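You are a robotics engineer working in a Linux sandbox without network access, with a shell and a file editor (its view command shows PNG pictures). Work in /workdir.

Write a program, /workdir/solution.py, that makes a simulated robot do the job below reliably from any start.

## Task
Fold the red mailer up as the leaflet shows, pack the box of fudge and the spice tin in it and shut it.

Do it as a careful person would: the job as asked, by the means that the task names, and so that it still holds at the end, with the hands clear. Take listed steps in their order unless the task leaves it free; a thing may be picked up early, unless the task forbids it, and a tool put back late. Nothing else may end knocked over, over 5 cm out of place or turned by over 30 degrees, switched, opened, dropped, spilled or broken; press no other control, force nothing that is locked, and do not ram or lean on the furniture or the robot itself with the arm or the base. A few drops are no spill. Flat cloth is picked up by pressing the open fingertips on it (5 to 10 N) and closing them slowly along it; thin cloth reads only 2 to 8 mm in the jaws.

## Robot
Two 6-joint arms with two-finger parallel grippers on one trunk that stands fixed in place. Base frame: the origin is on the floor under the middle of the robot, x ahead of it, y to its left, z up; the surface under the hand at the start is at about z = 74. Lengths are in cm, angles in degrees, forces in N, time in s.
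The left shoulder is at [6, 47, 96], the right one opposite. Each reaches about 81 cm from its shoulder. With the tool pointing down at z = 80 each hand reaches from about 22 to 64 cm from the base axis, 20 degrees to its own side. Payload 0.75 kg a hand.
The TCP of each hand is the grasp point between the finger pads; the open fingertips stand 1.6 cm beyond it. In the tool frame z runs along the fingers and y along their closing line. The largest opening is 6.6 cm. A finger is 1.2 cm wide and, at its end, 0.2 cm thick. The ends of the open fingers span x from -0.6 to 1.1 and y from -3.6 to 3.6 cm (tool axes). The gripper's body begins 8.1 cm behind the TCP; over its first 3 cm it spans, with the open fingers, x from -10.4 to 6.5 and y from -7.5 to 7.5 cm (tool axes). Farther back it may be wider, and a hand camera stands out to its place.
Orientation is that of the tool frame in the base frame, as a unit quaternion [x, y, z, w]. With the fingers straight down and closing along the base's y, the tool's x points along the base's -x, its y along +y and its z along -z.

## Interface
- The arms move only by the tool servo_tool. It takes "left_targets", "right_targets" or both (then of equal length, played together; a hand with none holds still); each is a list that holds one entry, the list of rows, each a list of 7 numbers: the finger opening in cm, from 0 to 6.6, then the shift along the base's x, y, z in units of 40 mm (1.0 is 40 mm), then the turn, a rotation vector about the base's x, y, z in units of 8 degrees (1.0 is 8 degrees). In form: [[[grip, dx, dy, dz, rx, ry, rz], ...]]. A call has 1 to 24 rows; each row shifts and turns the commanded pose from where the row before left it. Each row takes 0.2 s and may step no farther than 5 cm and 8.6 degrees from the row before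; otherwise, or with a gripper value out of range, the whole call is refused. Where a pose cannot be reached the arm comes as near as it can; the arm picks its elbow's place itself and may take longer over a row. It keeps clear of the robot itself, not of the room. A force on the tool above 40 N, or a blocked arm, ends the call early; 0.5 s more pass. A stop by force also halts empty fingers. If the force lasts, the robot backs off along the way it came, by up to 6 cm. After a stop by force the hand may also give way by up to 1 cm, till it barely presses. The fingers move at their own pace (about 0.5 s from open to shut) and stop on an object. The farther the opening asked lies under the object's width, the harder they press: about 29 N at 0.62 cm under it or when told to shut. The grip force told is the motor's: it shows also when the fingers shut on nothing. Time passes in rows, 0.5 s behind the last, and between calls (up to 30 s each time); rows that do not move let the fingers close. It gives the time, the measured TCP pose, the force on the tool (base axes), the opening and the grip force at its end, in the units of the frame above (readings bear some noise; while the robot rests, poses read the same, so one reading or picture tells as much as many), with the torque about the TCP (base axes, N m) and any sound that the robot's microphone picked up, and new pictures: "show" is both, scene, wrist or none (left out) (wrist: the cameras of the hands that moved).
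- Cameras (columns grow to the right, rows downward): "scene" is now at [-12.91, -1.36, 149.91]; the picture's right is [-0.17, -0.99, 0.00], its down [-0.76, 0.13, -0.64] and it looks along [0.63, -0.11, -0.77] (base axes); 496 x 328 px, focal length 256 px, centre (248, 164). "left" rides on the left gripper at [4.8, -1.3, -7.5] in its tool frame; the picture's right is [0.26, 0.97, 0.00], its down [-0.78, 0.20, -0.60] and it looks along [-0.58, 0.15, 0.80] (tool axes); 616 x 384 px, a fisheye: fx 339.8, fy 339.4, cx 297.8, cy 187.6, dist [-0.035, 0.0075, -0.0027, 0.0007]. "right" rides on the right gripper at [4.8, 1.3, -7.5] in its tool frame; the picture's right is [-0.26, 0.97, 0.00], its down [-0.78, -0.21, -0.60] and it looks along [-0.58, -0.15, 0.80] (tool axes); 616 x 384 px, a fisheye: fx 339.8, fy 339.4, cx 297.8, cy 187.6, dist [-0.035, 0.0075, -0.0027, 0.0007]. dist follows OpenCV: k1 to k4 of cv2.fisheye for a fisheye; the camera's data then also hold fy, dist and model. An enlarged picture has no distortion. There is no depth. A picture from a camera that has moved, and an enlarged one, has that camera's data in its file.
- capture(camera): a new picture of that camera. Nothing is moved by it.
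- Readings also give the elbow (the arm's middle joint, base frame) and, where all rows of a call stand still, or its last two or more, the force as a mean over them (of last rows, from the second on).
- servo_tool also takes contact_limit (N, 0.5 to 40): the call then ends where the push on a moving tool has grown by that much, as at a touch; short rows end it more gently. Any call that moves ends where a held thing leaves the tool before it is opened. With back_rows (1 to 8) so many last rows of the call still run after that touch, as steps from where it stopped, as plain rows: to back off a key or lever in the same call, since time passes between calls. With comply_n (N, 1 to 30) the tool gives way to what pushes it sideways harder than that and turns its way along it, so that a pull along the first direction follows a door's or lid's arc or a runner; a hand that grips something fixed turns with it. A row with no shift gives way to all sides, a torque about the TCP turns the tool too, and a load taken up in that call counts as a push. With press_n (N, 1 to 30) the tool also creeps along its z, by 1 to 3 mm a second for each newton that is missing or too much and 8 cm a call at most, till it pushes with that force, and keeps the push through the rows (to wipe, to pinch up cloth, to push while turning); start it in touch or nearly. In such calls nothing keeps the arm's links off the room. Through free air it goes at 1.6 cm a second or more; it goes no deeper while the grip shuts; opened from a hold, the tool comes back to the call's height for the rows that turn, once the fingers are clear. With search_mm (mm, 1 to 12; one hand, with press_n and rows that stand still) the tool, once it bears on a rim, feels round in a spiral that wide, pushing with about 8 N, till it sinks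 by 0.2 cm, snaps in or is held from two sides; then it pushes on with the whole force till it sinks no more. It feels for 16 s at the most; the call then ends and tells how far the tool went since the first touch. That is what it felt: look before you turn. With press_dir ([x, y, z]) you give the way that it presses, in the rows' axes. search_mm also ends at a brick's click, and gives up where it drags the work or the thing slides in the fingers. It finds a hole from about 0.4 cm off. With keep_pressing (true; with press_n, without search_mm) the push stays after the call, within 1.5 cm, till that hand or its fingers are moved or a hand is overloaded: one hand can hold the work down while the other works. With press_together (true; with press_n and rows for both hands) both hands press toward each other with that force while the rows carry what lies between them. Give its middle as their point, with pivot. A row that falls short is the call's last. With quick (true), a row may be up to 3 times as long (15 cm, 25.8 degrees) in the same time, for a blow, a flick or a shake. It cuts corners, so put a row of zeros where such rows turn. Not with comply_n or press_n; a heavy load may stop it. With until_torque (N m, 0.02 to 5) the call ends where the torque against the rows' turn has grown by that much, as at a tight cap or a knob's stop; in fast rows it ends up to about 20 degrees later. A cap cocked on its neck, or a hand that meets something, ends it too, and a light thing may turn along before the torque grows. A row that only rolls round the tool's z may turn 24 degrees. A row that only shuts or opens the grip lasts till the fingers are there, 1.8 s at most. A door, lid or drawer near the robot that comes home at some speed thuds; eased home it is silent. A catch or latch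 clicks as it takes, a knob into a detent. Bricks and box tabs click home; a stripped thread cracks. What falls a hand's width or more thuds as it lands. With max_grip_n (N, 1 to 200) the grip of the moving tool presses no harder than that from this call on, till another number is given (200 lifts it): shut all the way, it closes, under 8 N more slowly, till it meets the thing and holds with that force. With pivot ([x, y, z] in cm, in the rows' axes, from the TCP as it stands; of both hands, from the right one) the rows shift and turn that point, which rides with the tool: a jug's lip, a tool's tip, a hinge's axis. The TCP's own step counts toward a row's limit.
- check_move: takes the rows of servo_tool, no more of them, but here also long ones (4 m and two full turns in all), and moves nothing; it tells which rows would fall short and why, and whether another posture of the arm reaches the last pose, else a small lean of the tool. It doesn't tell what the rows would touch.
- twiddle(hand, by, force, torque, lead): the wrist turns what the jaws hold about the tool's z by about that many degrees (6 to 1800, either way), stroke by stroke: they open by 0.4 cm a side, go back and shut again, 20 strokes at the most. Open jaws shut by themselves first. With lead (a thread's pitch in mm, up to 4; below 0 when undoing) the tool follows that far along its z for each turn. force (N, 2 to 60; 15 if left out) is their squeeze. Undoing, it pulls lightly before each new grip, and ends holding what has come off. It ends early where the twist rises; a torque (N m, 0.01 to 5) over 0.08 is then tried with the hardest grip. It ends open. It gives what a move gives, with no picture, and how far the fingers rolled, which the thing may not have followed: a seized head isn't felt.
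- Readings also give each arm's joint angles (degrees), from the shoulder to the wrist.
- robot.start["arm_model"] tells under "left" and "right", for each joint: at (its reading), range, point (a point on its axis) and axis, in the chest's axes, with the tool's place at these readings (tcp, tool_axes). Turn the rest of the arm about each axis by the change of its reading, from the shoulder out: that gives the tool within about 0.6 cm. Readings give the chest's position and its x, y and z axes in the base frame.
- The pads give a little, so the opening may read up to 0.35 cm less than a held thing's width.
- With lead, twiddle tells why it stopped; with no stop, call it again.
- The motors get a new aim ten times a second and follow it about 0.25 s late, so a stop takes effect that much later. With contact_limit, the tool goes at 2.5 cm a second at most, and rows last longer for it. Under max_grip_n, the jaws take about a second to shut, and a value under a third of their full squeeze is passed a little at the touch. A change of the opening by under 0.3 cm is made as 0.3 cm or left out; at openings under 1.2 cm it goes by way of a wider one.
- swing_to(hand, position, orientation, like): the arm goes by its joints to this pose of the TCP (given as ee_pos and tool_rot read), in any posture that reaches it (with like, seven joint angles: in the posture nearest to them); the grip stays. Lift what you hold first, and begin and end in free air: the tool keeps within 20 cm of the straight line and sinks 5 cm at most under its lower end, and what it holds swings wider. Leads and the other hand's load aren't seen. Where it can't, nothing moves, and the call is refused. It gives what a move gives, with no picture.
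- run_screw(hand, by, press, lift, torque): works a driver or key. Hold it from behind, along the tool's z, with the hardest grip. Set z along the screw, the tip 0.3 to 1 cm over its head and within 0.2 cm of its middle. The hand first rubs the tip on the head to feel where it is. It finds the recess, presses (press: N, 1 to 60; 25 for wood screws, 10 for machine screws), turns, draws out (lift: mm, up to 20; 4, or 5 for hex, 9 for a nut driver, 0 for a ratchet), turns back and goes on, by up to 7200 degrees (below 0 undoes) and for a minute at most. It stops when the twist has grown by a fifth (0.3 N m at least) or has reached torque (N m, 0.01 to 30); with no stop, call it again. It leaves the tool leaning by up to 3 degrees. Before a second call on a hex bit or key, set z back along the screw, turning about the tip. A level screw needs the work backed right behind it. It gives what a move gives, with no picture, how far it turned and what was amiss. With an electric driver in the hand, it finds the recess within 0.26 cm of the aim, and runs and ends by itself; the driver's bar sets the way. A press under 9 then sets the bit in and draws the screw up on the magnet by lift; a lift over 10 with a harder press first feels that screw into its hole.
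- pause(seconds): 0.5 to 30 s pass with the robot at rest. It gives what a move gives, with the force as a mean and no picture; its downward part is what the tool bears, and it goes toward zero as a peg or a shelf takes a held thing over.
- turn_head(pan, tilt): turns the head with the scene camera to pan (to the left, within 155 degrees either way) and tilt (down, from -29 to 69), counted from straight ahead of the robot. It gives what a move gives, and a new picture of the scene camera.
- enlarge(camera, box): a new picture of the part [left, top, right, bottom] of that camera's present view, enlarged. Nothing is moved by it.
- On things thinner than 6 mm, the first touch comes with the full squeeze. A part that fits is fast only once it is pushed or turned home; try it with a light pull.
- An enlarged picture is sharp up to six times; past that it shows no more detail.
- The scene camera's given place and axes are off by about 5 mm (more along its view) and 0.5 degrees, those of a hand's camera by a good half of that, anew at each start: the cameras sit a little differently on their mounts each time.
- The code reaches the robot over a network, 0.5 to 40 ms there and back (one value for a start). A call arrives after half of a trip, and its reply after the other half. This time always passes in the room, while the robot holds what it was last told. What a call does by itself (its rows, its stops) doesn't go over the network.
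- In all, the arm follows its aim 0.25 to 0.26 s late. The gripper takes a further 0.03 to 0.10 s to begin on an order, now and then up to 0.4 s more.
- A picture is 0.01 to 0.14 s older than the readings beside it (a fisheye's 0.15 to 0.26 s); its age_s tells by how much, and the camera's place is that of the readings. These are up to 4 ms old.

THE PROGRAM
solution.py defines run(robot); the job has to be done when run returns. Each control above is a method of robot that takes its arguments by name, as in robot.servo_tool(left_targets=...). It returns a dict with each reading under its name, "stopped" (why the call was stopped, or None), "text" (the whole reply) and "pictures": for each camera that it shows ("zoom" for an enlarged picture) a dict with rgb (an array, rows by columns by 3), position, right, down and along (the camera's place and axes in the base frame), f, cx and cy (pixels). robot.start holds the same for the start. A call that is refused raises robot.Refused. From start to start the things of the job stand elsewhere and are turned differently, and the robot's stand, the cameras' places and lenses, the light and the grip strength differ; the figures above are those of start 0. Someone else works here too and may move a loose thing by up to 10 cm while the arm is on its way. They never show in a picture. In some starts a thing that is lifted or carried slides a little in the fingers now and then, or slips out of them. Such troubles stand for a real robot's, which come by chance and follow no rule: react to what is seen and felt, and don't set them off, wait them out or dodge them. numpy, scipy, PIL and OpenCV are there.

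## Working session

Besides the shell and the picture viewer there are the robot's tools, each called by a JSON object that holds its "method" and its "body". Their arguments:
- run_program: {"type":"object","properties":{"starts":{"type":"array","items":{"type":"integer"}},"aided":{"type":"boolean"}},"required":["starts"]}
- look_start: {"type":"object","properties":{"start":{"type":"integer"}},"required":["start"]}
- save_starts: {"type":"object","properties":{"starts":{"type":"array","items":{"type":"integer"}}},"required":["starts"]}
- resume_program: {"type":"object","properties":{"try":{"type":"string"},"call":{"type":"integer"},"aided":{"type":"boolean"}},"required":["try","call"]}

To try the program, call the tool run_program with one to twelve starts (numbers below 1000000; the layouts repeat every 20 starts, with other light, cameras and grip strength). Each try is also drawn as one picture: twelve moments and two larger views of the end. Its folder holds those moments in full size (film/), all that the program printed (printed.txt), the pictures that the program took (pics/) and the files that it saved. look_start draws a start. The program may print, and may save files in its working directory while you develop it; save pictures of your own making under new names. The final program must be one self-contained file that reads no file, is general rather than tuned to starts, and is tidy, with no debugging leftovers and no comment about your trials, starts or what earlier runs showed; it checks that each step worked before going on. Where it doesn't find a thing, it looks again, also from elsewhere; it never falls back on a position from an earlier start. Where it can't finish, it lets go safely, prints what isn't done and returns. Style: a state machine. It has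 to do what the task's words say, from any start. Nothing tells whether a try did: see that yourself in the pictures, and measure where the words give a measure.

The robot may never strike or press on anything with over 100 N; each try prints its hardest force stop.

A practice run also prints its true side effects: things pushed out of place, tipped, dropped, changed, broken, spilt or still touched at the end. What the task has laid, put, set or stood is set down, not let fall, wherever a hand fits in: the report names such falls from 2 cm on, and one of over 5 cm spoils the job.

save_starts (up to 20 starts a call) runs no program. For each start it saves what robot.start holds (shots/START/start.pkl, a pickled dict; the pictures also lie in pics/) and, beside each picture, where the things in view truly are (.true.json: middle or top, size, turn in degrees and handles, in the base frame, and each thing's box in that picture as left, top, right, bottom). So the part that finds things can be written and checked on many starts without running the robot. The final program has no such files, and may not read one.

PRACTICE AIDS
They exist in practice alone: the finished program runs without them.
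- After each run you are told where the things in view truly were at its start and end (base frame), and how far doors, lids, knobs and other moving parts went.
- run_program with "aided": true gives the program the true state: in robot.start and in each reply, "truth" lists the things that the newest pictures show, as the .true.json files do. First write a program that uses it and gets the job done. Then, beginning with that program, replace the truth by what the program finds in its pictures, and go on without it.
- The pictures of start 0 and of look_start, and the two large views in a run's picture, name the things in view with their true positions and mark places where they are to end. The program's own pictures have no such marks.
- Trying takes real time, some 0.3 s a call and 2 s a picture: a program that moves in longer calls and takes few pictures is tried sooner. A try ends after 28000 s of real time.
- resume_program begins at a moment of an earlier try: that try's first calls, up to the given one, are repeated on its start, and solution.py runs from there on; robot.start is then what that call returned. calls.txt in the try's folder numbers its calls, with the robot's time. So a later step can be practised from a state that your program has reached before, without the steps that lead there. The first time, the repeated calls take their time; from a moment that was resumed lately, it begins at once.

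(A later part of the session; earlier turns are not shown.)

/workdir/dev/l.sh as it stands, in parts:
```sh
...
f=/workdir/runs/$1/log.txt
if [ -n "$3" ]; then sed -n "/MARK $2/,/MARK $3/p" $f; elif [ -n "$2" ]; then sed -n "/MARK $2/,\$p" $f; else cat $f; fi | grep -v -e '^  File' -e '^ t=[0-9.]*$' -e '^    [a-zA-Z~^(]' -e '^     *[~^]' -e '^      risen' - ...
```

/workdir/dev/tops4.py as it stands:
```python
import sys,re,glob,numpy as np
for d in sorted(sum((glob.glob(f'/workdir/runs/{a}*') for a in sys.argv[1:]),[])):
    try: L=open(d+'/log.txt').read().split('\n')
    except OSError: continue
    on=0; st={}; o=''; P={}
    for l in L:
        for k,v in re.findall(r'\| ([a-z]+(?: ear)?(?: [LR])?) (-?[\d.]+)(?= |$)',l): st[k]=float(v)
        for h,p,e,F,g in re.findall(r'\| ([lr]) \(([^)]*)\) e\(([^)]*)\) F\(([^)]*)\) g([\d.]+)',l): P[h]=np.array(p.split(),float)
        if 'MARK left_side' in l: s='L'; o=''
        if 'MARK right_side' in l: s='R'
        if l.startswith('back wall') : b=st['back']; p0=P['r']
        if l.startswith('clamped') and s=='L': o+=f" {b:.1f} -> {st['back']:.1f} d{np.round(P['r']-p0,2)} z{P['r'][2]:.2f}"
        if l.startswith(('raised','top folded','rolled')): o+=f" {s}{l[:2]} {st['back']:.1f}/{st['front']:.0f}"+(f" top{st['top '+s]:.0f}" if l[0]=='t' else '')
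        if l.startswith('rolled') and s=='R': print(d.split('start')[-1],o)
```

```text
truly, at the end (base frame, cm): red mailer middle [35.1, 9.4, 74.1], turned -101.0 degrees; box of fudge middle [36.0, 12.8, 75.2], turned -13.0 degrees; red mailer left wall top middle [36.8, 17.8, 80.7], turned to 82.1 degrees (shut 90.0, open 0.0); red mailer left outer wall middle [36.9, 18.1, 77.4], turned to 89.6 degrees (shut 90.0, open 0.0); red mailer left lid wing middle [36.8, 16.9, 78.0], turned to 91.3 degrees (shut 90.0, open 0.0); red mailer left inner wall middle [36.7, 17.4, 77.5], turned to 97.2 degrees (shut 90.0, open 0.0); red mailer lid middle [35.2, 9.4, 80.4], turned to 91.5 degrees (shut 90.0, open 0.0); red mailer right wall top middle [33.5, 1.1, 80.7], turned to 81.1 degrees (shut 90.0, open 0.0); red mailer front wall middle [29.8, 10.5, 77.4], turned to 89.3 degrees (shut 90.0, open 0.0); red mailer tuck flap middle [30.1, 10.4, 77.3], turned to 88.1 degrees (shut 90.0, open 0.0); red mailer right outer wall middle [33.4, 0.7, 77.4], turned to 89.6 degrees (shut 90.0, open 0.0); red mailer right back ear middle [36.4, 0.5, 77.2], turned to 89.5 degrees (shut 90.0, open 0.0); red mailer right inner wall middle [33.6, 1.4, 77.6], turned to 98.2 degrees (shut 90.0, open 0.0); red mailer right front ear middle [30.5, 1.6, 77.3], turned to 89.5 degrees (shut 90.0, open 0.0); red mailer right lid wing middle [33.9, 2.4, 78.1], turned to 103.2 degrees (shut 90.0, open 0.0); red mailer back wall middle [40.4, 8.4, 77.4], turned to 91.1 degrees (shut 90.0, open 0.0)
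truly, parts that move: red mailer left back ear turns from 90 (shut) to 0 (open) degrees: 0 at the start, 0 to 171.3 on the way, 89.5 at the end; red mailer back wall turns from 90 (shut) to 0 (open) degrees: -0 at the start, -0 to 91.2 on the way, 91.1 at the end; red mailer left lid wing turns from 90 (shut) to 0 (open) degrees: 0 at the start, 0 to 172 on the way, 91.3 at the end; red mailer lid turns from 90 (shut) to 0 (open) degrees: -0 at the start, -2.2 to 91.5 on the way, 91.5 at the end; red mailer left outer wall turns from 90 (shut) to 0 (open) degrees: -0 at the start, -0.1 to 90.5 on the way, 89.6 at the end; red mailer left wall top turns from 90 (shut) to 0 (open) degrees: 0 at the start, -0.9 to 98.2 on the way, 82.1 at the end; red mailer left inner wall turns from 90 (shut) to 0 (open) degrees: 0 at the start, 0 to 105.4 on the way, 97.2 at the end; red mailer right inner wall turns from 90 (shut) to 0 (open) degrees: 0 at the start, 0 to 106.2 on the way, 98.2 at the end

start 195: the program ran to its end; ended at 1391 s after 819 calls; force stops 0; side effects: none; picture: runs/060_start195/film.png
truly, at the start (base frame, cm): red mailer middle [26.7, 21.4, 74.1], turned -89.0 degrees; box of fudge middle [33.9, -5.0, 74.9], turned 44.0 degrees; red mailer inside top [27.1, 21.4, 74.3], turned -89.0 degrees; spice tin middle [52.4, 3.9, 74.9], turned 64.0 degrees; red mailer left back ear middle [35.0, 32.5, 74.1], turned to 0.0 degrees (shut 90.0, open 0.0); red mailer right inner wall middle [27.1, 2.2, 74.1], turned to 0.0 degrees (shut 90.0, open 0.0); red mailer left lid wing middle [43.6, 31.9, 74.1], turned to 0.0 degrees (shut 90.0, open 0.0); red mailer right wall top middle [27.0, 5.7, 74.1], turned to 0.0 degrees (shut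 90.0, open 0.0); red mailer right back ear middle [35.4, 10.7, 74.1], turned to 0.0 degrees (shut 90.0, open 0.0); red mailer right outer wall middle [26.9, 9.3, 74.1], turned to -0.0 degrees (shut 90.0, open 0.0); red mailer left outer wall middle [26.4, 33.5, 74.1], turned to -0.0 degrees (shut 90.0, open 0.0); red mailer left wall top middle [26.3, 37.1, 74.1], turned to 0.0 degrees (shut 90.0, open 0.0); red mailer back wall middle [35.3, 21.6, 74.1], turned to -0.0 degrees (shut 90.0, open 0.0); red mailer left inner wall middle [26.3, 40.6, 74.1], turned to 0.0 degrees (shut 90.0, open 0.0); red mailer lid middle [43.8, 21.8, 74.1], turned to -0.0 degrees (shut 90.0, open 0.0); red mailer right lid wing middle [44.0, 11.7, 74.1], turned to 0.0 degrees (shut 90.0, open 0.0)
truly, at the end (base frame, cm): red mailer middle [37.6, 14.7, 74.1], turned -97.0 degrees; box of fudge middle [38.1, 18.3, 75.2], turned 174.0 degrees; red mailer inside top [38.0, 14.7, 74.3], turned -97.0 degrees; spice tin middle [37.6, 12.7, 75.2], turned 43.0 degrees; red mailer left wall top middle [38.6, 23.2, 80.7], turned to 82.0 degrees (shut 90.0, open 0.0); red mailer left outer wall middle [38.6, 23.5, 77.4], turned to 89.6 degrees (shut 90.0, open 0.0); red mailer left lid wing middle [38.6, 22.1, 78.0], turned to 95.0 degrees (shut 90.0, open 0.0); red mailer left inner wall middle [38.5, 22.8, 77.5], turned to 97.4 degrees (shut 90.0, open 0.0); red mailer left back ear middle [41.5, 22.8, 77.2], turned to 89.5 degrees (shut 90.0, open 0.0); red mailer lid middle [37.6, 14.7, 80.4], turned to 91.5 degrees (shut 90.0, open 0.0); red mailer front wall middle [32.2, 15.3, 77.4], turned to 89.3 degrees (shut 90.0, open 0.0); red mailer tuck flap middle [32.5, 15.3, 77.3], turned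 to 88.1 degrees (shut 90.0, open 0.0); red mailer back wall middle [42.9, 14.1, 77.4], turned to 91.1 degrees (shut 90.0, open 0.0); red mailer right wall top middle [36.6, 6.2, 80.7], turned to 80.8 degrees (shut 90.0, open 0.0); red mailer right lid wing middle [36.9, 7.6, 78.1], turned to 103.2 degrees (shut 90.0, open 0.0); red mailer right front ear middle [33.6, 6.6, 77.3], turned to 89.5 degrees (shut 90.0, open 0.0)
truly, parts that move: red mailer left back ear turns from 90 (shut) to 0 (open) degrees: 0 at the start, 0 to 166.3 on the way, 89.5 at the end; red mailer right inner wall turns from 90 (shut) to 0 (open) degrees: 0 at the start, 0 to 107.1 on the way, 98.5 at the end; red mailer left lid wing turns from 90 (shut) to 0 (open) degrees: 0 at the start, 0 to 172 on the way, 95 at the end; red mailer right wall top turns from 90 (shut) to 0 (open) degrees: 0 at the start, -0.8 to 99.5 on the way, 80.8 at the end; red mailer right back ear turns from 90 (shut) to 0 (open) degrees: 0 at the start, 0 to 160.2 on the way, 89.5 at the end; red mailer right outer wall turns from 90 (shut) to 0 (open) degrees: -0 at the start, -0 to 90.5 on the way, 89.6 at the end; red mailer left outer wall turns from 90 (shut) to 0 (open) degrees: -0 at the start, -0 to 90.5 on the way, 89.6 at the end; red mailer left wall top turns from 90 (shut) to 0 (open) degrees: 0 at the start, -0.5 to 99.3 on the way, 82 at the end

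start 196: the program ran to its end; ended at 1308 s after 789 calls; force stops 0; side effects: none; picture: runs/060_start196/film.png
truly, at the start (base frame, cm): red mailer middle [29.9, 19.6, 74.1], turned -69.0 degrees; box of fudge middle [51.1, -2.8, 74.9], turned -153.0 degrees; red mailer inside top [30.3, 19.8, 74.3], turned -69.0 degrees; spice tin middle [48.5, -12.3, 74.9], turned -79.0 degrees; red mailer back wall middle [38.1, 22.7, 74.1], turned to -0.0 degrees (shut 90.0, open 0.0); red mailer left back ear middle [34.0, 32.8, 74.1], turned to 0.0 degrees (shut 90.0, open 0.0); red mailer left outer wall middle [25.7, 30.9, 74.1], turned to -0.0 degrees (shut 90.0, open 0.0); red mailer lid middle [46.0, 25.7, 74.1], turned to -0.0 degrees (shut 90.0, open 0.0); red mailer left wall top middle [24.4, 34.3, 74.1], turned to 0.0 degrees (shut 90.0, open 0.0); red mailer left lid wing middle [42.4, 35.1, 74.1], turned to 0.0 degrees (shut 90.0, open 0.0); red mailer front wall middle [21.9, 16.6, 74.1], turned to 0.0 degrees (shut 90.0, open 0.0); red mailer right back ear middle [41.8, 12.5, 74.1], turned to 0.0 degrees (shut 90.0, open 0.0); red mailer left front ear middle [18.1, 26.8, 74.1], turned to -0.0 degrees (shut 90.0, open 0.0); red mailer left inner wall middle [23.1, 37.6, 74.1], turned to 0.0 degrees (shut 90.0, open 0.0); red mailer right outer wall middle [34.2, 8.3, 74.1], turned to -0.0 degrees (shut 90.0, open 0.0); red mailer right lid wing middle [49.6, 16.3, 74.1], turned to 0.0 degrees (shut 90.0, open 0.0)
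truly, at the end (base frame, cm): red mailer middle [37.5, 21.3, 74.1], turned -100.0 degrees; box of fudge middle [37.8, 24.8, 75.2], turned 171.0 degrees; red mailer inside top [37.8, 21.3, 74.3], turned -100.0 degrees; spice tin middle [38.7, 18.5, 75.2], turned 112.0 degrees; red mailer tuck flap middle [39.4, 21.0, 92.2], turned to 64.2 degrees (shut 90.0, open 0.0); red mailer left lid wing middle [41.4, 28.4, 85.7], turned to 91.0 degrees (shut 90.0, open 0.0); red mailer left wall top middle [38.9, 29.7, 80.7], turned to 82.6 degrees (shut 90.0, open 0.0); red mailer lid middle [42.4, 20.5, 85.9], turned to 4.1 degrees (shut 90.0, open 0.0); red mailer left inner wall middle [38.9, 29.4, 77.5], turned to 96.7 degrees (shut 90.0, open 0.0); red mailer left outer wall middle [39.0, 30.1, 77.4], turned to 89.6 degrees (shut 90.0, open 0.0); red mailer front wall middle [32.1, 22.3, 77.4], turned to 89.6 degrees (shut 90.0, open 0.0); red mailer left back ear middle [41.9, 29.2, 77.3], turned to 89.5 degrees (shut 90.0, open 0.0); red mailer right lid wing middle [38.9, 13.8, 85.7], turned to 103.6 degrees (shut 90.0, open 0.0); red mailer back wall middle [42.8, 20.4, 77.4], turned to 90.0 degrees (shut 90.0, open 0.0); red mailer right wall top middle [36.0, 13.0, 80.7], turned to 80.9 degrees (shut 90.0, open 0.0); red mailer right inner wall middle [36.0, 13.3, 77.6], turned to 98.4 degrees (shut 90.0, open 0.0)
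truly, parts that move: red mailer back wall turns from 90 (shut) to 0 (open) degrees: -0 at the start, -0 to 91.2 on the way, 90 at the end; red mailer left back ear turns from 90 (shut) to 0 (open) degrees: 0 at the start, 0 to 162.6 on the way, 89.5 at the end; red mailer left outer wall turns from 90 (shut) to 0 (open) degrees: -0 at the start, -0 to 90.4 on the way, 89.6 at the end; red mailer lid turns from 90 (shut) to 0 (open) degrees: -0 at the start, -2.4 to 20.2 on the way, 4.1 at the end; red mailer left wall top turns from 90 (shut) to 0 (open) degrees: 0 at the start, -0.7 to 97.4 on the way, 82.6 at the end; red mailer left lid wing turns from 90 (shut) to 0 (open) degrees: 0 at the start, 0 to 172 on the way, 91 at the end; red mailer front wall turns from 90 (shut) to 0 (open) degrees: 0 at the start, 0 to 145.7 on the way, 89.6 at the end; red mailer right back ear turns from 90 (shut) to 0 (open) degrees: 0 at the start, 0 to 167.3 on the way, 89.5 at the end

start 197: the program ran to its end; ended at 1162 s after 687 calls; force stops 0; side effects: none; picture: runs/060_start197/film.png
truly, at the start (base frame, cm): red mailer middle [38.2, 24.4, 74.1], turned -82.0 degrees; box of fudge middle [34.9, -10.7, 74.9], turned 18.0 degrees; red mailer inside top [38.6, 24.5, 74.3], turned -82.0 degrees; spice tin middle [47.6, -8.2, 74.9], turned -31.0 degrees; red mailer front wall middle [29.7, 23.3, 74.1], turned to 0.0 degrees (shut 90.0, open 0.0); red mailer right front ear middle [31.2, 12.5, 74.1], turned to -0.0 degrees (shut 90.0, open 0.0); red mailer left front ear middle [28.3, 34.1, 74.1], turned to -0.0 degrees (shut 90.0, open 0.0); red mailer back wall middle [46.8, 25.6, 74.1], turned to -0.0 degrees (shut 90.0, open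 0.0); red mailer right outer wall middle [39.8, 12.4, 74.1], turned to -0.0 degrees (shut 90.0, open 0.0); red mailer left outer wall middle [36.6, 36.4, 74.1], turned to -0.0 degrees (shut 90.0, open 0.0); red mailer right wall top middle [40.3, 8.9, 74.1], turned to 0.0 degrees (shut 90.0, open 0.0); red mailer right back ear middle [48.1, 14.8, 74.1], turned to 0.0 degrees (shut 90.0, open 0.0); red mailer left wall top middle [36.1, 40.0, 74.1], turned to 0.0 degrees (shut 90.0, open 0.0); red mailer left back ear middle [45.2, 36.4, 74.1], turned to 0.0 degrees (shut 90.0, open 0.0); red mailer right inner wall middle [40.8, 5.4, 74.1], turned to 0.0 degrees (shut 90.0, open 0.0); red mailer left inner wall middle [35.6, 43.5, 74.1], turned to 0.0 degrees (shut 90.0, open 0.0)
truly, at the end (base frame, cm): red mailer middle [37.4, 9.2, 74.1], turned -91.0 degrees; box of fudge middle [37.7, 13.1, 75.2], turned 178.0 degrees; red mailer inside top [37.8, 9.2, 74.3], turned -91.0 degrees; spice tin middle [37.5, 7.6, 75.2], turned -94.0 degrees; red mailer left wall top middle [37.6, 17.7, 80.7], turned to 81.1 degrees (shut 90.0, open 0.0); red mailer left outer wall middle [37.6, 18.1, 77.4], turned to 89.6 degrees (shut 90.0, open 0.0); red mailer left inner wall middle [37.6, 17.4, 77.6], turned to 98.2 degrees (shut 90.0, open 0.0); red mailer left lid wing middle [37.7, 16.8, 78.0], turned to 92.2 degrees (shut 90.0, open 0.0); red mailer left back ear middle [40.6, 17.7, 77.2], turned to 89.5 degrees (shut 90.0, open 0.0); red mailer lid middle [37.4, 9.2, 80.4], turned to 91.5 degrees (shut 90.0, open 0.0); red mailer right wall top middle [37.2, 0.7, 80.7], turned to 80.6 degrees (shut 90.0, open 0.0); red mailer front wall middle [32.0, 9.4, 77.4], turned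 to 89.3 degrees (shut 90.0, open 0.0); red mailer tuck flap middle [32.3, 9.3, 77.3], turned to 88.1 degrees (shut 90.0, open 0.0); red mailer right front ear middle [34.1, 0.8, 77.3], turned to 89.5 degrees (shut 90.0, open 0.0); red mailer right outer wall middle [37.2, 0.4, 77.4], turned to 89.6 degrees (shut 90.0, open 0.0); red mailer right inner wall middle [37.2, 1.1, 77.6], turned to 98.7 degrees (shut 90.0, open 0.0)
truly, parts that move: red mailer front wall turns from 90 (shut) to 0 (open) degrees: 0 at the start, 0 to 144.8 on the way, 89.3 at the end; red mailer right front ear turns from 90 (shut) to 0 (open) degrees: -0 at the start, -23.2 to 172 on the way, 89.5 at the end; red mailer left front ear turns from 90 (shut) to 0 (open) degrees: -0 at the start, -23.2 to 172 on the way, 89.5 at the end; red mailer back wall turns from 90 (shut) to 0 (open) degrees: -0 at the start, -0 to 91.2 on the way, 91.1 at the end; red mailer right outer wall turns from 90 (shut) to 0 (open) degrees: -0 at the start, -0 to 90.5 on the way, 89.6 at the end; red mailer left outer wall turns from 90 (shut) to 0 (open) degrees: -0 at the start, -0 to 90.4 on the way, 89.6 at the end; red mailer right wall top turns from 90 (shut) to 0 (open) degrees: 0 at the start, -0.7 to 98.6 on the way, 80.6 at the end; red mailer right back ear turns from 90 (shut) to 0 (open) degrees: 0 at the start, 0 to 163.3 on the way, 89.5 at the end

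start 180: the program ran to its end; ended at 1486 s after 870 calls; force stops 1, the hardest at 40 N; side effects: none; picture: runs/060_start180/film.png
truly, at the start (base frame, cm): red mailer middle [37.1, 13.8, 74.1], turned -60.0 degrees; box of fudge middle [46.4, -17.6, 74.9], turned 20.0 degrees; red mailer inside top [37.4, 14.0, 74.3], turned -60.0 degrees; spice tin middle [61.3, -19.2, 74.9], turned -130.0 degrees; red mailer front wall middle [29.6, 9.5, 74.1], turned to 0.0 degrees (shut 90.0, open 0.0); red mailer left front ear middle [24.3, 19.0, 74.1], turned to -0.0 degrees (shut 90.0, open 0.0); red mailer left outer wall middle [31.1, 24.3, 74.1], turned to -0.0 degrees (shut 90.0, open 0.0); red mailer right front ear middle [35.1, 0.1, 74.1], turned to -0.0 degrees (shut 90.0, open 0.0); red mailer back wall middle [44.6, 18.1, 74.1], turned to -0.0 degrees (shut 90.0, open 0.0); red mailer right outer wall middle [43.1, 3.3, 74.1], turned to -0.0 degrees (shut 90.0, open 0.0); red mailer left wall top middle [29.3, 27.4, 74.1], turned to 0.0 degrees (shut 90.0, open 0.0); red mailer left back ear middle [39.0, 27.4, 74.1], turned to 0.0 degrees (shut 90.0, open 0.0); red mailer right wall top middle [44.9, 0.1, 74.1], turned to 0.0 degrees (shut 90.0, open 0.0); red mailer left inner wall middle [27.5, 30.4, 74.1], turned to 0.0 degrees (shut 90.0, open 0.0); red mailer right back ear middle [49.9, 8.5, 74.1], turned to 0.0 degrees (shut 90.0, open 0.0); red mailer right inner wall middle [46.6, -2.9, 74.1], turned to 0.0 degrees (shut 90.0, open 0.0)
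truly, at the end (base frame, cm): red mailer middle [41.7, 19.3, 74.1], turned -102.0 degrees; red mailer inside top [42.1, 19.2, 74.3], turned -102.0 degrees; red mailer left wall top middle [43.5, 27.6, 80.7], turned to 81.1 degrees (shut 90.0, open 0.0); red mailer tuck flap middle [36.8, 20.3, 79.2], turned to 95.5 degrees (shut 90.0, open 0.0); red mailer left front ear middle [40.5, 28.2, 77.3], turned to 89.5 degrees (shut 90.0, open 0.0); red mailer lid middle [42.0, 19.2, 81.4], turned to 82.8 degrees (shut 90.0, open 0.0); red mailer front wall middle [36.4, 20.4, 77.4], turned to 89.5 degrees (shut 90.0, open 0.0); red mailer left inner wall middle [43.4, 27.2, 77.6], turned to 98.2 degrees (shut 90.0, open 0.0); red mailer left outer wall middle [43.5, 27.9, 77.4], turned to 89.6 degrees (shut 90.0, open 0.0); red mailer left back ear middle [46.4, 27.0, 77.3], turned to 89.5 degrees (shut 90.0, open 0.0); red mailer right wall top middle [40.0, 10.9, 80.7], turned to 81.0 degrees (shut 90.0, open 0.0); red mailer right lid wing middle [40.2, 12.3, 79.1], turned to 103.3 degrees (shut 90.0, open 0.0); red mailer right front ear middle [37.0, 11.6, 77.3], turned to 89.5 degrees (shut 90.0, open 0.0); red mailer back wall middle [47.0, 18.2, 77.4], turned to 89.3 degrees (shut 90.0, open 0.0); red mailer right inner wall middle [40.0, 11.3, 77.6], turned to 98.2 degrees (shut 90.0, open 0.0); red mailer right outer wall middle [39.9, 10.6, 77.4], turned to 89.6 degrees (shut 90.0, open 0.0)
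truly, parts that move: red mailer front wall turns from 90 (shut) to 0 (open) degrees: 0 at the start, 0 to 147.5 on the way, 89.5 at the end; red mailer left front ear turns from 90 (shut) to 0 (open) degrees: -0 at the start, -29.5 to 172 on the way, 89.5 at the end; red mailer left outer wall turns from 90 (shut) to 0 (open) degrees: -0 at the start, -2 to 90.4 on the way, 89.6 at the end; red mailer right front ear turns from 90 (shut) to 0 (open) degrees: -0 at the start, -29.5 to 172 on the way, 89.5 at the end; red mailer back wall turns from 90 (shut) to 0 (open) degrees: -0 at the start, -0 to 91.2 on the way, 89.3 at the end; red mailer right outer wall turns from 90 (shut) to 0 (open) degrees: -0 at the start, -0 to 90.5 on the way, 89.6 at the end; red mailer left wall top turns from 90 (shut) to 0 (open) degrees: 0 at the start, -0.5 to 98.3 on the way, 81.1 at the end; red mailer left back ear turns from 90 (shut) to 0 (open) degrees: 0 at the start, 0 to 172 on the way, 89.5 at the end

start 183: the program ran to its end; ended at 1335 s after 794 calls; force stops 0; side effects: none; picture: runs/060_start183/film.png
truly, at the start (base frame, cm): red mailer middle [40.8, 19.2, 74.1], turned -68.0 degrees; box of fudge middle [36.0, -2.6, 74.9], turned 10.0 degrees; red mailer inside top [41.2, 19.4, 74.3], turned -68.0 degrees; spice tin middle [60.9, -5.5, 74.9], turned -155.0 degrees; red mailer left outer wall middle [36.3, 30.4, 74.1], turned to -0.0 degrees (shut 90.0, open 0.0); red mailer left front ear middle [28.8, 26.1, 74.1], turned to -0.0 degrees (shut 90.0, open 0.0); red mailer left wall top middle [34.9, 33.8, 74.1], turned to 0.0 degrees (shut 90.0, open 0.0); red mailer front wall middle [32.9, 16.0, 74.1], turned to 0.0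 degrees (shut 90.0, open 0.0); red mailer left back ear middle [44.6, 32.5, 74.1], turned to 0.0 degrees (shut 90.0, open 0.0); red mailer left inner wall middle [33.6, 37.0, 74.1], turned to 0.0 degrees (shut 90.0, open 0.0); red mailer back wall middle [48.9, 22.5, 74.1], turned to -0.0 degrees (shut 90.0, open 0.0); red mailer right front ear middle [37.1, 6.0, 74.1], turned to -0.0 degrees (shut 90.0, open 0.0); red mailer left lid wing middle [52.9, 35.1, 74.1], turned to 0.0 degrees (shut 90.0, open 0.0); red mailer right outer wall middle [45.4, 8.1, 74.1], turned to -0.0 degrees (shut 90.0, open 0.0); red mailer lid middle [56.7, 25.8, 74.1], turned to -0.0 degrees (shut 90.0, open 0.0); red mailer right back ear middle [52.9, 12.4, 74.1], turned to 0.0 degrees (shut 90.0, open 0.0)
truly, at the end (base frame, cm): red mailer middle [37.3, 15.9, 74.1], turned -96.0 degrees; box of fudge middle [37.9, 19.5, 75.2], turned -5.0 degrees; red mailer inside top [37.7, 15.9, 74.3], turned -96.0 degrees; spice tin middle [37.3, 14.0, 75.2], turned -179.0 degrees; red mailer left wall top middle [38.2, 24.4, 80.7], turned to 80.9 degrees (shut 90.0, open 0.0); red mailer left front ear middle [35.2, 24.7, 77.3], turned to 89.5 degrees (shut 90.0, open 0.0); red mailer left outer wall middle [38.2, 24.7, 77.4], turned to 89.6 degrees (shut 90.0, open 0.0); red mailer left lid wing middle [38.3, 23.3, 78.0], turned to 95.5 degrees (shut 90.0, open 0.0); red mailer left inner wall middle [38.2, 24.0, 77.6], turned to 98.4 degrees (shut 90.0, open 0.0); red mailer left back ear middle [41.1, 24.1, 77.2], turned to 89.5 degrees (shut 90.0, open 0.0); red mailer lid middle [37.4, 15.9, 80.4], turned to 91.5 degrees (shut 90.0, open 0.0); red mailer front wall middle [31.9,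 16.5, 77.4], turned to 89.3 degrees (shut 90.0, open 0.0); red mailer tuck flap middle [32.2, 16.4, 77.3], turned to 88.1 degrees (shut 90.0, open 0.0); red mailer back wall middle [42.6, 15.4, 77.4], turned to 91.1 degrees (shut 90.0, open 0.0); red mailer right wall top middle [36.5, 7.4, 80.7], turned to 81.3 degrees (shut 90.0, open 0.0); red mailer right lid wing middle [36.7, 8.8, 78.1], turned to 103.2 degrees (shut 90.0, open 0.0)
truly, parts that move: red mailer left outer wall turns from 90 (shut) to 0 (open) degrees: -0 at the start, -0 to 90.4 on the way, 89.6 at the end; red mailer left front ear turns from 90 (shut) to 0 (open) degrees: -0 at the start, -23.3 to 172 on the way, 89.5 at the end; red mailer left wall top turns from 90 (shut) to 0 (open) degrees: 0 at the start, -1.1 to 94.7 on the way, 80.9 at the end; red mailer front wall turns from 90 (shut) to 0 (open) degrees: 0 at the start, 0 to 144.9 on the way, 89.3 at the end; red mailer left back ear turns from 90 (shut) to 0 (open) degrees: 0 at the start, 0 to 165.3 on the way, 89.5 at the end; red mailer left inner wall turns from 90 (shut) to 0 (open) degrees: 0 at the start, 0 to 109.3 on the way, 98.4 at the end; red mailer back wall turns from 90 (shut) to 0 (open) degrees: -0 at the start, -0 to 91.2 on the way, 91.1 at the end; red mailer right front ear turns from 90 (shut) to 0 (open) degrees: -0 at the start, -23.3 to 172 on the way, 89.5 at the end

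start 187: the program ran to its end; ended at 1281 s after 764 calls; force stops 0; side effects: none; picture: runs/060_start187/film.png
truly, at the start (base frame, cm): red mailer middle [35.7, 18.1, 74.1], turned -80.0 degrees; box of fudge middle [60.3, -8.1, 74.9], turned -101.0 degrees; red mailer inside top [36.1, 18.2, 74.3], turned -80.0 degrees; spice tin middle [40.7, -13.2, 74.9], turned -173.0 degrees; red mailer left back ear middle [42.2, 30.3, 74.1], turned to 0.0 degrees (shut 90.0, open 0.0); red mailer left lid wing middle [50.9, 31.0, 74.1], turned to 0.0 degrees (shut 90.0, open 0.0); red mailer left outer wall middle [33.6, 30.0, 74.1], turned to -0.0 degrees (shut 90.0, open 0.0); red mailer left wall top middle [33.0, 33.6, 74.1], turned to 0.0 degrees (shut 90.0, open 0.0); red mailer back wall middle [44.3, 19.6, 74.1], turned to -0.0 degrees (shut 90.0, open 0.0); red mailer lid middle [52.6, 21.1, 74.1], turned to -0.0 degrees (shut 90.0, open 0.0); red mailer left inner wall middle [32.4, 37.0, 74.1], turned to 0.0 degrees (shut 90.0, open 0.0); red mailer tuck flap middle [60.6, 22.5, 74.1], turned to -0.0 degrees (shut 90.0, open 0.0); red mailer left front ear middle [25.5, 27.3, 74.1], turned to -0.0 degrees (shut 90.0, open 0.0); red mailer right lid wing middle [54.4, 11.1, 74.1], turned to 0.0 degrees (shut 90.0, open 0.0); red mailer right back ear middle [46.0, 8.9, 74.1], turned to 0.0 degrees (shut 90.0, open 0.0); red mailer front wall middle [27.2, 16.6, 74.1], turned to 0.0 degrees (shut 90.0, open 0.0)
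truly, at the end (base frame, cm): red mailer middle [35.8, 19.7, 74.1], turned -104.0 degrees; box of fudge middle [36.3, 22.6, 75.2], turned -12.0 degrees; red mailer inside top [36.2, 19.6, 74.3], turned -104.0 degrees; spice tin middle [34.6, 16.7, 75.2], turned 154.0 degrees; red mailer left lid wing middle [41.0, 26.2, 86.1], turned to 93.2 degrees (shut 90.0, open 0.0); red mailer tuck flap middle [39.5, 18.7, 92.7], turned to 59.7 degrees (shut 90.0, open 0.0); red mailer left wall top middle [37.9, 27.9, 80.7], turned to 82.5 degrees (shut 90.0, open 0.0); red mailer left inner wall middle [37.8, 27.6, 77.5], turned to 96.8 degrees (shut 90.0, open 0.0); red mailer left outer wall middle [38.0, 28.2, 77.4], turned to 89.6 degrees (shut 90.0, open 0.0); red mailer lid middle [41.5, 18.2, 85.9], turned to -4.2 degrees (shut 90.0, open 0.0); red mailer front wall middle [30.6, 21.0, 77.4], turned to 89.5 degrees (shut 90.0, open 0.0); red mailer left back ear middle [40.9, 27.2, 77.3], turned to 89.5 degrees (shut 90.0, open 0.0); red mailer right lid wing middle [37.5, 11.9, 86.1], turned to 103.6 degrees (shut 90.0, open 0.0); red mailer back wall middle [41.1, 18.3, 77.4], turned to 89.9 degrees (shut 90.0, open 0.0); red mailer right wall top middle [33.8, 11.4, 80.7], turned to 85.9 degrees (shut 90.0, open 0.0); red mailer right inner wall middle [33.8, 11.8, 77.5], turned to 93.5 degrees (shut 90.0, open 0.0)
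truly, parts that move: red mailer left back ear turns from 90 (shut) to 0 (open) degrees: 0 at the start, 0 to 158.3 on the way, 89.5 at the end; red mailer left lid wing turns from 90 (shut) to 0 (open) degrees: 0 at the start, -0.2 to 172 on the way, 93.2 at the end; red mailer left outer wall turns from 90 (shut) to 0 (open) degrees: -0 at the start, -0.2 to 90.4 on the way, 89.6 at the end; red mailer left wall top turns from 90 (shut) to 0 (open) degrees: 0 at the start, -0.7 to 97.9 on the way, 82.5 at the end; red mailer back wall turns from 90 (shut) to 0 (open) degrees: -0 at the start, -0 to 91.1 on the way, 89.9 at the end; red mailer lid turns from 90 (shut) to 0 (open) degrees: -0 at the start, -23.3 to 33.7 on the way, -4.2 at the end; red mailer left inner wall turns from 90 (shut) to 0 (open) degrees: 0 at the start, 0 to 109.2 on the way, 96.8 at the end; red mailer tuck flap turns from 90 (shut) to 0 (open) degrees: -0 at the start, -0 to 112.7 on the way, 59.7 at the end
```

```bash
cd /workdir; F='sed -e s/e([-0-9.\ ]*)//g'; for s in 191; do echo == $s; sed -n '/MARK shut_lid/,$p' runs/060_start$s/log.txt | grep -v -e '^  File' -e "risen" -e "touch" -e "lead" -e "servo_tool" -e "^   look" -e sweeping | sed -e 's/ e([-0-9. ]*)//g' -e 's/|| dge=([^)]*)//' -e 's/|| tin=([^)]*)//' -e 's/ mis=0.0[0-9]//' -e 's/| \(back\|front\) ear . [0-9.]* //g' | cut -c1-260 | head -36; done; python3 dev/tops4.py 060
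```

```text
== 191
#### MARK shut_lid t 978.3 call 597 wall 2376 cpu 24 (39.5 -1.6 -92.2)
carried t=997.2 | l (36.72 18.36 4.13) F(3 -6 3) g0.82 | r (31.13 -21.63 19.99) F(1 2 -1) g0.00   || M=(37.0, 9.8, 74.2, -91.0, 0)
lid held t=1024.5 | l (42.39 14.68 12.85) F(-2 1 1) g0.17 | r (31.12 -21.66 20.17) F(1 1 0) g0.00   || M=(36.9, 9.8, 74.2, -91.0, 0) | back 89.8 | lid 0.8
wing pinched t=1044.1 | l (42.58 14.78 12.86) F(-1 2 3) g0.20 | r (42.00 4.78 12.61) F(3 0 0) g0.63   || M=(36.9, 10.1, 74.2, -93.0, 0) | lid 0.1 | wing R 172.0
lid left t=1047.4 | l (43.25 25.58 12.66) F(-0 -1 -2) g3.99 | r (41.82 4.88 12.63) F(2 1 -0) g0.59   || M=(36.8, 10.3, 74.2, -94.0, 0)
wing pinched t=1059.7 | l (42.08 15.13 12.59) F(4 2 -1) g0.56 | r (41.67 4.94 12.74) F(1 -2 0) g0.63   || M=(36.5, 10.3, 74.2, -93.0, 0) | lid -1.7 | wing L 172.0
lid left t=1063.3 | l (42.17 24.78 12.83) F(-2 -1 2) g5.02   || M=(36.7, 10.4, 74.2, -94.0, 1) | wing L 91.6
flap t=1084.4 | l (40.70 9.55 16.15) F(4 -3 2) g3.40 | r (41.84 4.82 12.86) F(-0 -1 -4) g0.59   || M=(37.1, 10.3, 74.3, -97.0, 1) | flap 113.0 | lid 0.2
   wedge lag (0.21 -0.23 0.33)
lid left t=1087.9 | l (40.55 9.50 16.10) F(3 -2 2) g3.46 | r (40.56 -4.39 12.70) F(3 2 -3) g5.02   || M=(37.3, 10.4, 74.1, -95.0, 0) | flap 108.5 | inner L 95.6 | lid 2.0 | wing R 103.5
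wall top held t=1099.1 | l (40.46 9.57 16.19) F(1 -0 1) g3.43 | r (34.73 2.52 7.27) F(-4 -9 15) g0.59   || M=(37.6, 10.6, 74.1, -96.0, 0) | flap 105.1 | inner R 89.1 | lid 4.2 | outer R 90.5 | top R 90.6
lowering t=1106.7 | l (35.52 10.11 10.89) F(0 -7 2) g3.89 | r (34.82 2.65 7.28) F(-2 -5 15) g0.53   || M=(37.6, 10.8, 74.1, -96.0, 0) | back 91.2 | flap 113.7 | inner R 88.1 | lid 48.0 | top R 91.6
lowering t=1112.3 | l (35.44 10.41 9.45) F(-2 -0 0) g4.42  || M=(37.7, 10.8, 74.1, -96.0, 0) | back 90.6 | lid 58.7
lowering t=1116.5 | l (35.67 10.27 8.00) F(-0 1 7) g5.28 | inner R 87.2 | lid 67.3 | top R 92.4
shutting t=1118.0 | l (34.50 10.33 8.51) F(1 3 3) g6.60  | back 91.2 | flap 105.0 | inner R 86.4 | top R 93.5
shutting t=1119.5 | l (34.10 10.36 8.38) F(5 2 11) g6.60 | r (34.85 2.67 7.18) F(-5 -10 17) g0.36 || M=(37.7, 10.9, 74.1, -96.0, 0) | flap 101.3 | inner R 85.8 | lid 75.3 | wing R 106.9
shutting t=1122.9 | l (33.39 10.28 7.64) F(2 0 4) g6.60 | r (34.55 0.25 10.07) F(2 4 -2) g0.63   || M=(37.2, 10.8, 74.1, -96.0, 0) | flap 95.0 | lid 84.3 | outer R 89.6 | wing R 103.3
#### MARK press_home t 1134.5 call 678 wall 2841 cpu 27 (37.3 10.6 -95.3)
lid seen 84 0.88 t=1134.5 | l (30.97 31.39 20.08) F(2 -1 -0) g6.60 | r (31.07 -21.74 19.84) F(2 3 -0) g0.63
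lid at t=1134.5
pressed t=1160.8 | l (33.65 11.32 6.49) F(1 2 12) g0.00 | r (30.97 -21.90 20.00) F(0 1 -0) g0.63 | flap 88.1 | lid 91.5
lid seen 90 0.90 t=1164.8 | l (31.16 31.37 19.84) F(3 -2 -0) g0.00
lid at t=1164.8
The mailer is folded, packed and shut.
END t 1164.8 calls 692 wall 2914
180  89.3 -> 90.1 d[-0.01 -0.4  -0.01] z0.44 Lra 90.1/86 Lto 90.1/86 top92 Lro 90.1/86 Rra 88.8/88 Rto 88.8/88 top98 Rro 88.8/88
183  89.2 -> 89.2 d[ 0.33 -0.37 -0.01] z0.41 Lra 89.2/85 Lto 89.2/84 top92 Lro 89.2/85 Rra 88.4/88 Rto 88.4/88 top98 Rro 88.4/88
187  89.0 -> 89.9 d[ 0.55 -0.41 -0.02] z0.43 Lra 89.9/85 Lto 89.9/85 top94 Lro 89.9/85 Rra 88.8/88 Rto 88.8/88 top98 Rro 88.8/88
189  89.5 -> 90.5 d[-0.36 -1.03 -0.05] z0.42 Lra 90.5/85 Lto 90.5/85 top89 Lro 90.5/85 Rra 89.4/88 Rto 89.4/88 top98 Rro 89.4/88
190  89.2 -> 89.2 d[-0.61 -0.89 -0.05] z0.45 Lra 90.0/85 Lto 90.0/86 top98 Lro 90.0/86 Rra 89.2/88 Rto 89.2/88 top84 Rro 89.2/88
191  89.1 -> 89.1 d[ 0.64 -0.6  -0.01] z0.41 Lra 89.1/86 Lto 89.1/86 top99 Lro 89.1/86 Rra 88.4/88 Rto 88.4/88 top98 Rro 88.4/88
192  89.2 -> 90.1 d[-0.1  -0.4  -0.05] z0.43 Lra 90.1/84 Lto 90.1/84 top90 Lro 90.1/85 Rra 89.1/88 Rto 89.1/88 top99 Rro 89.1/88
193  89.5 -> 89.5 d[ 0.63 -0.93 -0.02] z0.45 Lra 89.5/82 Lto 89.5/84 top93 Lro 89.5/85 Rra 88.6/88 Rto 88.6/88 top99 Rro 88.6/88
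194  88.8 -> 89.7 d[ 0.26 -0.45 -0.03] z0.44 Lra 89.7/86 Lto 89.7/85 top95 Lro 89.7/86 Rra 88.6/88 Rto 88.6/88 top96 Rro 88.6/88
195  88.8 -> 89.6 d[ 0.07 -1.26 -0.04] z0.44 Lra 89.6/86 Lto 89.6/86 top99 Lro 89.6/86 Rra 88.8/88 Rto 88.8/88 top95 Rro 88.8/88
196  89.1 -> 89.8 d[-0.42 -1.13 -0.08] z0.40 Lra 89.8/85 Lto 89.8/85 top96 Lro 89.8/86 Rra 88.9/88 Rto 88.9/88 top91 Rro 88.9/89
197  89.3 -> 89.3 d[ 0.33 -1.04 -0.02] z0.47 Lra 89.3/81 Lto 89.3/84 top91 Lro 89.3/84 Rra 88.2/88 Rto 88.2/88 top99 Rro 88.2/88
```

```bash
cd /workdir; for s in 189 180 196 187; do echo == $s; sed -n '/^INJECT /,$p' runs/060_start$s/log.txt | grep -v -e '^  File' -e "risen" -e "touch" -e "lead" -e "servo_tool" -e "^   look" -e sweeping -e "^lid at" -e "wedge lag" -e "^lid left" -e "^wing pinched" -e "^trouble" | sed -e 's/ e([-0-9. ]*)//g' -e 's/|| dge=([^)]*)//' -e 's/|| tin=([^)]*)//' -e 's/ mis=0.0[0-9]//' -e 's/| \(back\|front\) ear . [0-9.]* *//g' -e 's/| outer . [0-9.]* *//g' -e 's/ wall [0-9]* cpu [0-9]*//' -e 's/| r ([-0-9. ]*) F([-0-9 ]*) g[0-9.]*//' | cut -c1-170 | head -34; done
```

```text
== 189
INJECT t=1156.2 | l (33.76 8.15 11.90) F(-6 5 3) g3.73  || M=(36.6, 8.7, 74.1, -104.0, 0) | lid 47.0
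INJECTED t=1162.3 | l (32.89 8.14 16.05) F(0 -0 -1) g6.57  | flap 67.2 | lid 41.4 
#### MARK press_home t 1172.6 call 689 (35.2 8.5 -102.1)
lid seen 80 0.35 t=1172.6 | l (30.95 31.92 19.62) F(2 -2 -0) g6.57 
#### MARK open_lid t 1174.2 call 693 (36.0 8.7 -104.1)
lid seen 80 0.34 t=1174.2
wall top held t=1191.4    || M=(36.7, 9.1, 74.1, -104.0, 0) 
flap astride t=1200.8 | l (32.00 14.83 13.48) F(-3 2 2) g3.37  | wing L 117.0
flap pinched t=1202.6 | l (32.03 14.79 13.62) F(-2 3 -1) g0.20 | flap 65.8 | wing L 94.5
bent back t=1214.3 | l (44.86 11.47 18.61) F(-5 0 3) g0.20    || M=(37.0, 9.1, 74.1, -106.0, 0) | back 86.2 | flap 73.7 | lid -23.2 | wing L 104.6
reopened t=1223.5 | l (40.79 19.59 19.27) F(-3 1 1) g2.57   | back 89.3 | flap 59.6 | lid 5.2 | wing L 91.8
#### MARK shut_lid t 1233.8 call 722 (36.1 8.8 -104.3)
lid seen 90 0.25 t=1233.8 | l (31.01 31.75 19.60) F(1 -1 1) g2.57 
carried t=1251.4 | l (34.41 17.45 3.94) F(2 -3 0) g0.82    || M=(35.0, 8.0, 74.2, -95.0, 0)
Trouble at 'fold the wings and the flap in and shut the lid': the right hand missed the wing.
   at shut_lid > fold_wing > check_pinch
#### MARK shut_lid t 1300.9 call 758 (35.0 10.0 -93.0)
lid seen 94 0.22 t=1300.9 | l (31.34 31.65 19.57) F(-1 0 -0) g4.65 
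flap t=1362.1 | l (39.35 10.83 16.06) F(4 -3 2) g3.40    || M=(36.3, 12.1, 74.3, -98.0, 1) | flap 116.0 | front 89.6 | lid -1.1 | wing L 94.7
wall top held t=1376.9 | l (39.12 10.88 16.08) F(1 1 2) g3.40    || M=(37.1, 12.5, 74.1, -97.0, 0) | flap 107.9 | lid 5.2 
lowering t=1384.4 | l (34.55 11.96 10.88) F(-2 -2 4) g4.03    || M=(37.4, 12.6, 74.1, -98.0, 0) | flap 111.6 | lid 50.6
lowering t=1387.3 | l (34.46 12.00 9.49) F(-3 0 7) g4.42 | flap 113.7 | lid 59.3
lowering t=1389.2 | l (34.56 12.01 7.90) F(-7 3 7) g5.25 | flap 111.8 | lid 70.9
shutting t=1390.7 | l (33.39 12.16 8.44) F(0 2 2) g6.60  | back 91.2 | flap 104.4 | lid 69.0
shutting t=1392.3 | l (32.53 12.17 7.98) F(0 5 11) g6.60 | flap 97.6 | lid 81.1
shutting t=1395.7  
#### MARK press_home t 1407.1 call 819 (36.3 12.4 -95.9)
lid seen 82 0.86 t=1407.1 | l (30.98 31.79 19.51) F(2 -1 -0) g6.57 
pressed t=1433.5 | l (33.52 13.01 8.06) F(0 4 12) g0.00    || M=(37.3, 12.5, 74.1, -98.0, 0) | back 88.8 | flap 94.7 | lid 83.7
lid seen 82 0.84 t=1438.0 | l (31.28 31.59 19.67) F(2 -1 0) g0.00
Trouble at 'press the lid home': the lid did not stay down.
   at press_home
#### MARK press_home t 1444.1 call 839 (36.8 12.5 -98.1)
lid seen 82 0.85 t=1444.1 | l (31.25 31.64 19.61) F(-2 2 -1) g1.58 
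== 180
INJECT t=949.4 | l (34.10 7.92 11.80) F(-5 5 2) g3.80  || M=(35.5, 9.0, 74.1, -99.0, 0) | back 90.7 | flap 101.7 | lid 40.4
INJECTED t=955.5 | l (33.09 8.08 15.87) F(0 1 -2) g6.60  | flap 64.2 | lid 32.7 
#### MARK press_home t 966.0 call 576 (35.5 8.3 -99.8)
lid seen 64 0.27 t=966.0 | l (30.82 31.99 19.68) F(1 0 -0) g6.60 
#### MARK open_lid t 967.6 call 580 (35.8 8.5 -100.1)
lid seen 66 0.27 t=967.6
wall top held t=984.9    || M=(35.6, 9.3, 74.1, -99.0, 0) 
flap astride t=994.3 | l (32.27 13.99 14.86) F(-2 1 2) g3.40 || M=(35.7, 9.4, 74.1, -99.0, 0)
flap pinched t=996.1 | l (32.35 14.10 14.75) F(3 -4 1) g0.20    || M=(35.3, 9.7, 74.2, -97.0, 1) | flap 68.7 | lid 25.5
bent back t=1007.7 | l (44.28 11.98 18.29) F(-3 2 0) g0.17    || M=(35.7, 9.9, 74.5, -98.0, 2) | back 87.0 | flap 77.7 | lid -27.5
reopened t=1017.0 | l (39.53 19.72 19.07) F(2 -1 -2) g2.57    || M=(35.6, 9.9, 74.1, -98.0, 0) | back 89.6 | flap 61.4 | lid 0.0 
#### MARK shut_lid t 1027.5 call 609 (35.8 8.5 -100.3)
lid seen 96 0.24 t=1027.5 | l (31.09 31.79 19.62) F(3 -1 -0) g2.57 
flap t=1088.4 | l (40.15 9.57 15.92) F(5 -4 2) g3.46    || M=(36.4, 11.6, 74.3, -102.0, 1) | flap 100.3 | lid 1.8
wall top held t=1103.3 | l (39.96 9.57 16.08) F(2 -0 1) g3.37    || M=(37.2, 12.0, 74.1, -99.0, 0) | flap 88.4 | lid 7.5 
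lowering t=1109.9 | l (35.55 10.99 10.98) F(0 -4 2) g4.03   || M=(37.2, 12.1, 74.1, -99.0, 0) | flap 103.1 | lid 45.1
lowering t=1111.7 | l (35.47 11.12 9.52) F(-3 -2 6) g4.42  | flap 107.3 | lid 52.7
lowering t=1113.6 | l (35.68 11.10 7.92) F(-5 2 5) g5.45 || M=(37.3, 12.1, 74.1, -99.0, 0) | flap 109.0 | lid 60.5
shutting t=1115.2 | l (34.22 11.22 8.33) F(-0 1 2) g6.60 || M=(37.3, 12.2, 74.1, -99.0, 0) | back 91.2 | flap 73.3 | lid 62.7
shutting t=1116.7 | l (33.13 11.38 7.42) F(-0 1 3) g6.60  | flap 63.9 | lid 79.3
shutting t=1120.2  || M=(37.2, 12.2, 74.1, -99.0, 0) | lid 80.1 
#### MARK press_home t 1131.7 call 669 (37.3 11.3 -99.6)
lid seen 90 0.42 t=1131.7 | l (30.68 31.68 19.57) F(2 -2 0) g6.60 
#### MARK open_lid t 1133.3 call 673 (37.4 11.7 -100.4)
lid seen 90 0.41 t=1133.3
wall top held t=1150.5 | l (30.61 31.78 19.67) F(0 -1 0) g6.60    || M=(37.3, 12.5, 74.1, -99.0, 0) 
flap astride t=1160.1 | l (32.28 17.84 11.75) F(-1 1 2) g3.40 
flap pinched t=1161.9 | l (32.33 17.72 11.69) F(3 3 1) g0.20   || M=(37.1, 12.7, 74.2, -98.0, 0) | flap 68.1 | lid 42.5
bent back t=1173.4 | l (46.04 15.13 18.26) F(-3 1 1) g0.20    || M=(37.5, 12.8, 74.4, -99.0, 2) | back 88.0 | flap 76.0 | lid -27.1
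reopened t=1182.6 | l (41.23 22.74 19.15) F(-2 -0 1) g2.57    || M=(37.5, 12.8, 74.1, -99.0, 0) | back 89.4 | flap 58.9 | lid 2.3 
#### MARK shut_lid t 1193.8 call 703 (37.5 11.7 -100.3)
lid seen 94 0.25 t=1193.8 | l (30.83 31.85 19.62) F(2 -2 0) g2.57 
Trouble at 'fold the wings and the flap in and shut the lid': the right hand missed the wing.
   at shut_lid > fold_wing > check_pinch
== 196
INJECT t=1141.2 | l (32.87 6.34 14.73) F(3 -6 4) g3.48 | back 91.2 | flap 113.5 | lid 20.2
Trouble at 'fold the wings and the flap in and shut the lid': injected.
   at shut_lid > _lower2
   poor fit [35] (0.56)
#### MARK shut_lid t 1159.9 call 698 (30.9 14.2 -99.4)
lid seen 90 0.21 t=1159.9 | l (31.00 31.97 19.64) F(2 -2 -0) g5.07 
Trouble at 'fold the wings and the flap in and shut the lid': the right hand missed the wing.
   at shut_lid > fold_wing > check_pinch
#### MARK shut_lid t 1197.9 call 721 (33.8 15.6 -99.5)
lid seen 94 0.23 t=1197.9 | l (31.30 31.57 19.57) F(-1 1 1) g6.57 
Trouble at 'fold the wings and the flap in and shut the lid': the right hand missed the wing.
   at shut_lid > fold_wing > check_pinch
#### MARK shut_lid t 1235.2 call 744 (34.8 17.7 -99.7)
lid seen 96 0.25 t=1235.2 | l (30.94 32.09 19.62) F(1 -1 -1) g6.57 
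Trouble at 'fold the wings and the flap in and shut the lid': the right hand missed the wing.
   at shut_lid > fold_wing > check_pinch
#### MARK shut_lid t 1272.3 call 767 (35.8 19.5 -98.2)
lid seen 96 0.25 t=1272.3 | l (31.28 31.58 19.56) F(-1 1 1) g6.57 
Trouble at 'fold the wings and the flap in and shut the lid': the right hand missed the wing.
   at shut_lid > fold_wing > check_pinch
Not done: fold the wings and the flap in and shut the lid, and all that follows.
END t 1308.1 calls 789 wall 3228
== 187
INJECT t=1102.5 | l (33.29 8.30 12.59) F(2 -1 4) g3.88  || M=(34.1, 9.5, 74.1, -100.0, 0) | back 90.8 | flap 112.7 | inner R 95.0 | lid 33.7 | top R 84.3
Trouble at 'fold the wings and the flap in and shut the lid': injected.
   at shut_lid > _lower2
   poor fit [3] (0.59)
#### MARK shut_lid t 1121.5 call 670 (31.2 17.0 -100.7)
lid seen 78 0.24 t=1121.5 | l (31.09 31.91 19.36) F(2 -2 -0) g5.46 
Trouble at 'fold the wings and the flap in and shut the lid': a way is out of the right hand's reach.
   at shut_lid > fold_wing > line > follow
#### MARK shut_lid t 1151.7 call 687 (34.6 16.3 -100.9)
lid seen 96 0.24 t=1151.7 | l (31.34 31.53 19.29) F(-1 1 1) g6.57 
Trouble at 'fold the wings and the flap in and shut the lid': a way is out of the right hand's reach.
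   at shut_lid > fold_wing > line > follow
#### MARK shut_lid t 1182.0 call 704 (34.6 16.3 -100.9)
lid seen 96 0.24 t=1182.0 | l (30.90 31.97 19.39) F(1 -0 -1) g6.57 
#### MARK press_home t 1183.6 call 708 (34.6 16.3 -100.9)
lid seen 96 0.24 t=1183.6
#### MARK open_lid t 1185.2 call 712 (34.6 16.3 -100.9)
lid seen 96 0.24 t=1185.2
wall top held t=1202.4    || M=(34.2, 17.4, 74.1, -101.0, 0) 
flap astride t=1211.7 | l (34.17 21.47 17.50) F(2 1 -1) g3.35  | wing L 108.0
flap pinched t=1213.5 | l (34.11 21.46 17.38) F(3 1 0) g0.19 | flap 64.6 | wing L 93.3
bent back t=1225.0 | l (43.29 19.52 18.53) F(-1 2 2) g0.19    || M=(34.5, 17.5, 74.1, -102.0, 0) | back 85.9 | flap 74.6 | lid -23.2 | wing L 93.9
reopened t=1234.1 | l (38.73 27.33 19.12) F(-2 -0 1) g2.57    | back 89.7 | flap 59.7 | lid -2.2 | wing L 93.3
#### MARK shut_lid t 1245.2 call 742 (34.6 16.4 -102.3)
lid seen 96 0.25 t=1245.2 | l (31.02 31.79 19.62) F(3 -0 0) g2.57  
Trouble at 'fold the wings and the flap in and shut the lid': the right hand missed the wing.
   at shut_lid > fold_wing > check_pinch
Not done: fold the wings and the flap in and shut the lid, and all that follows.
END t 1281.4 calls 764 wall 3014
```

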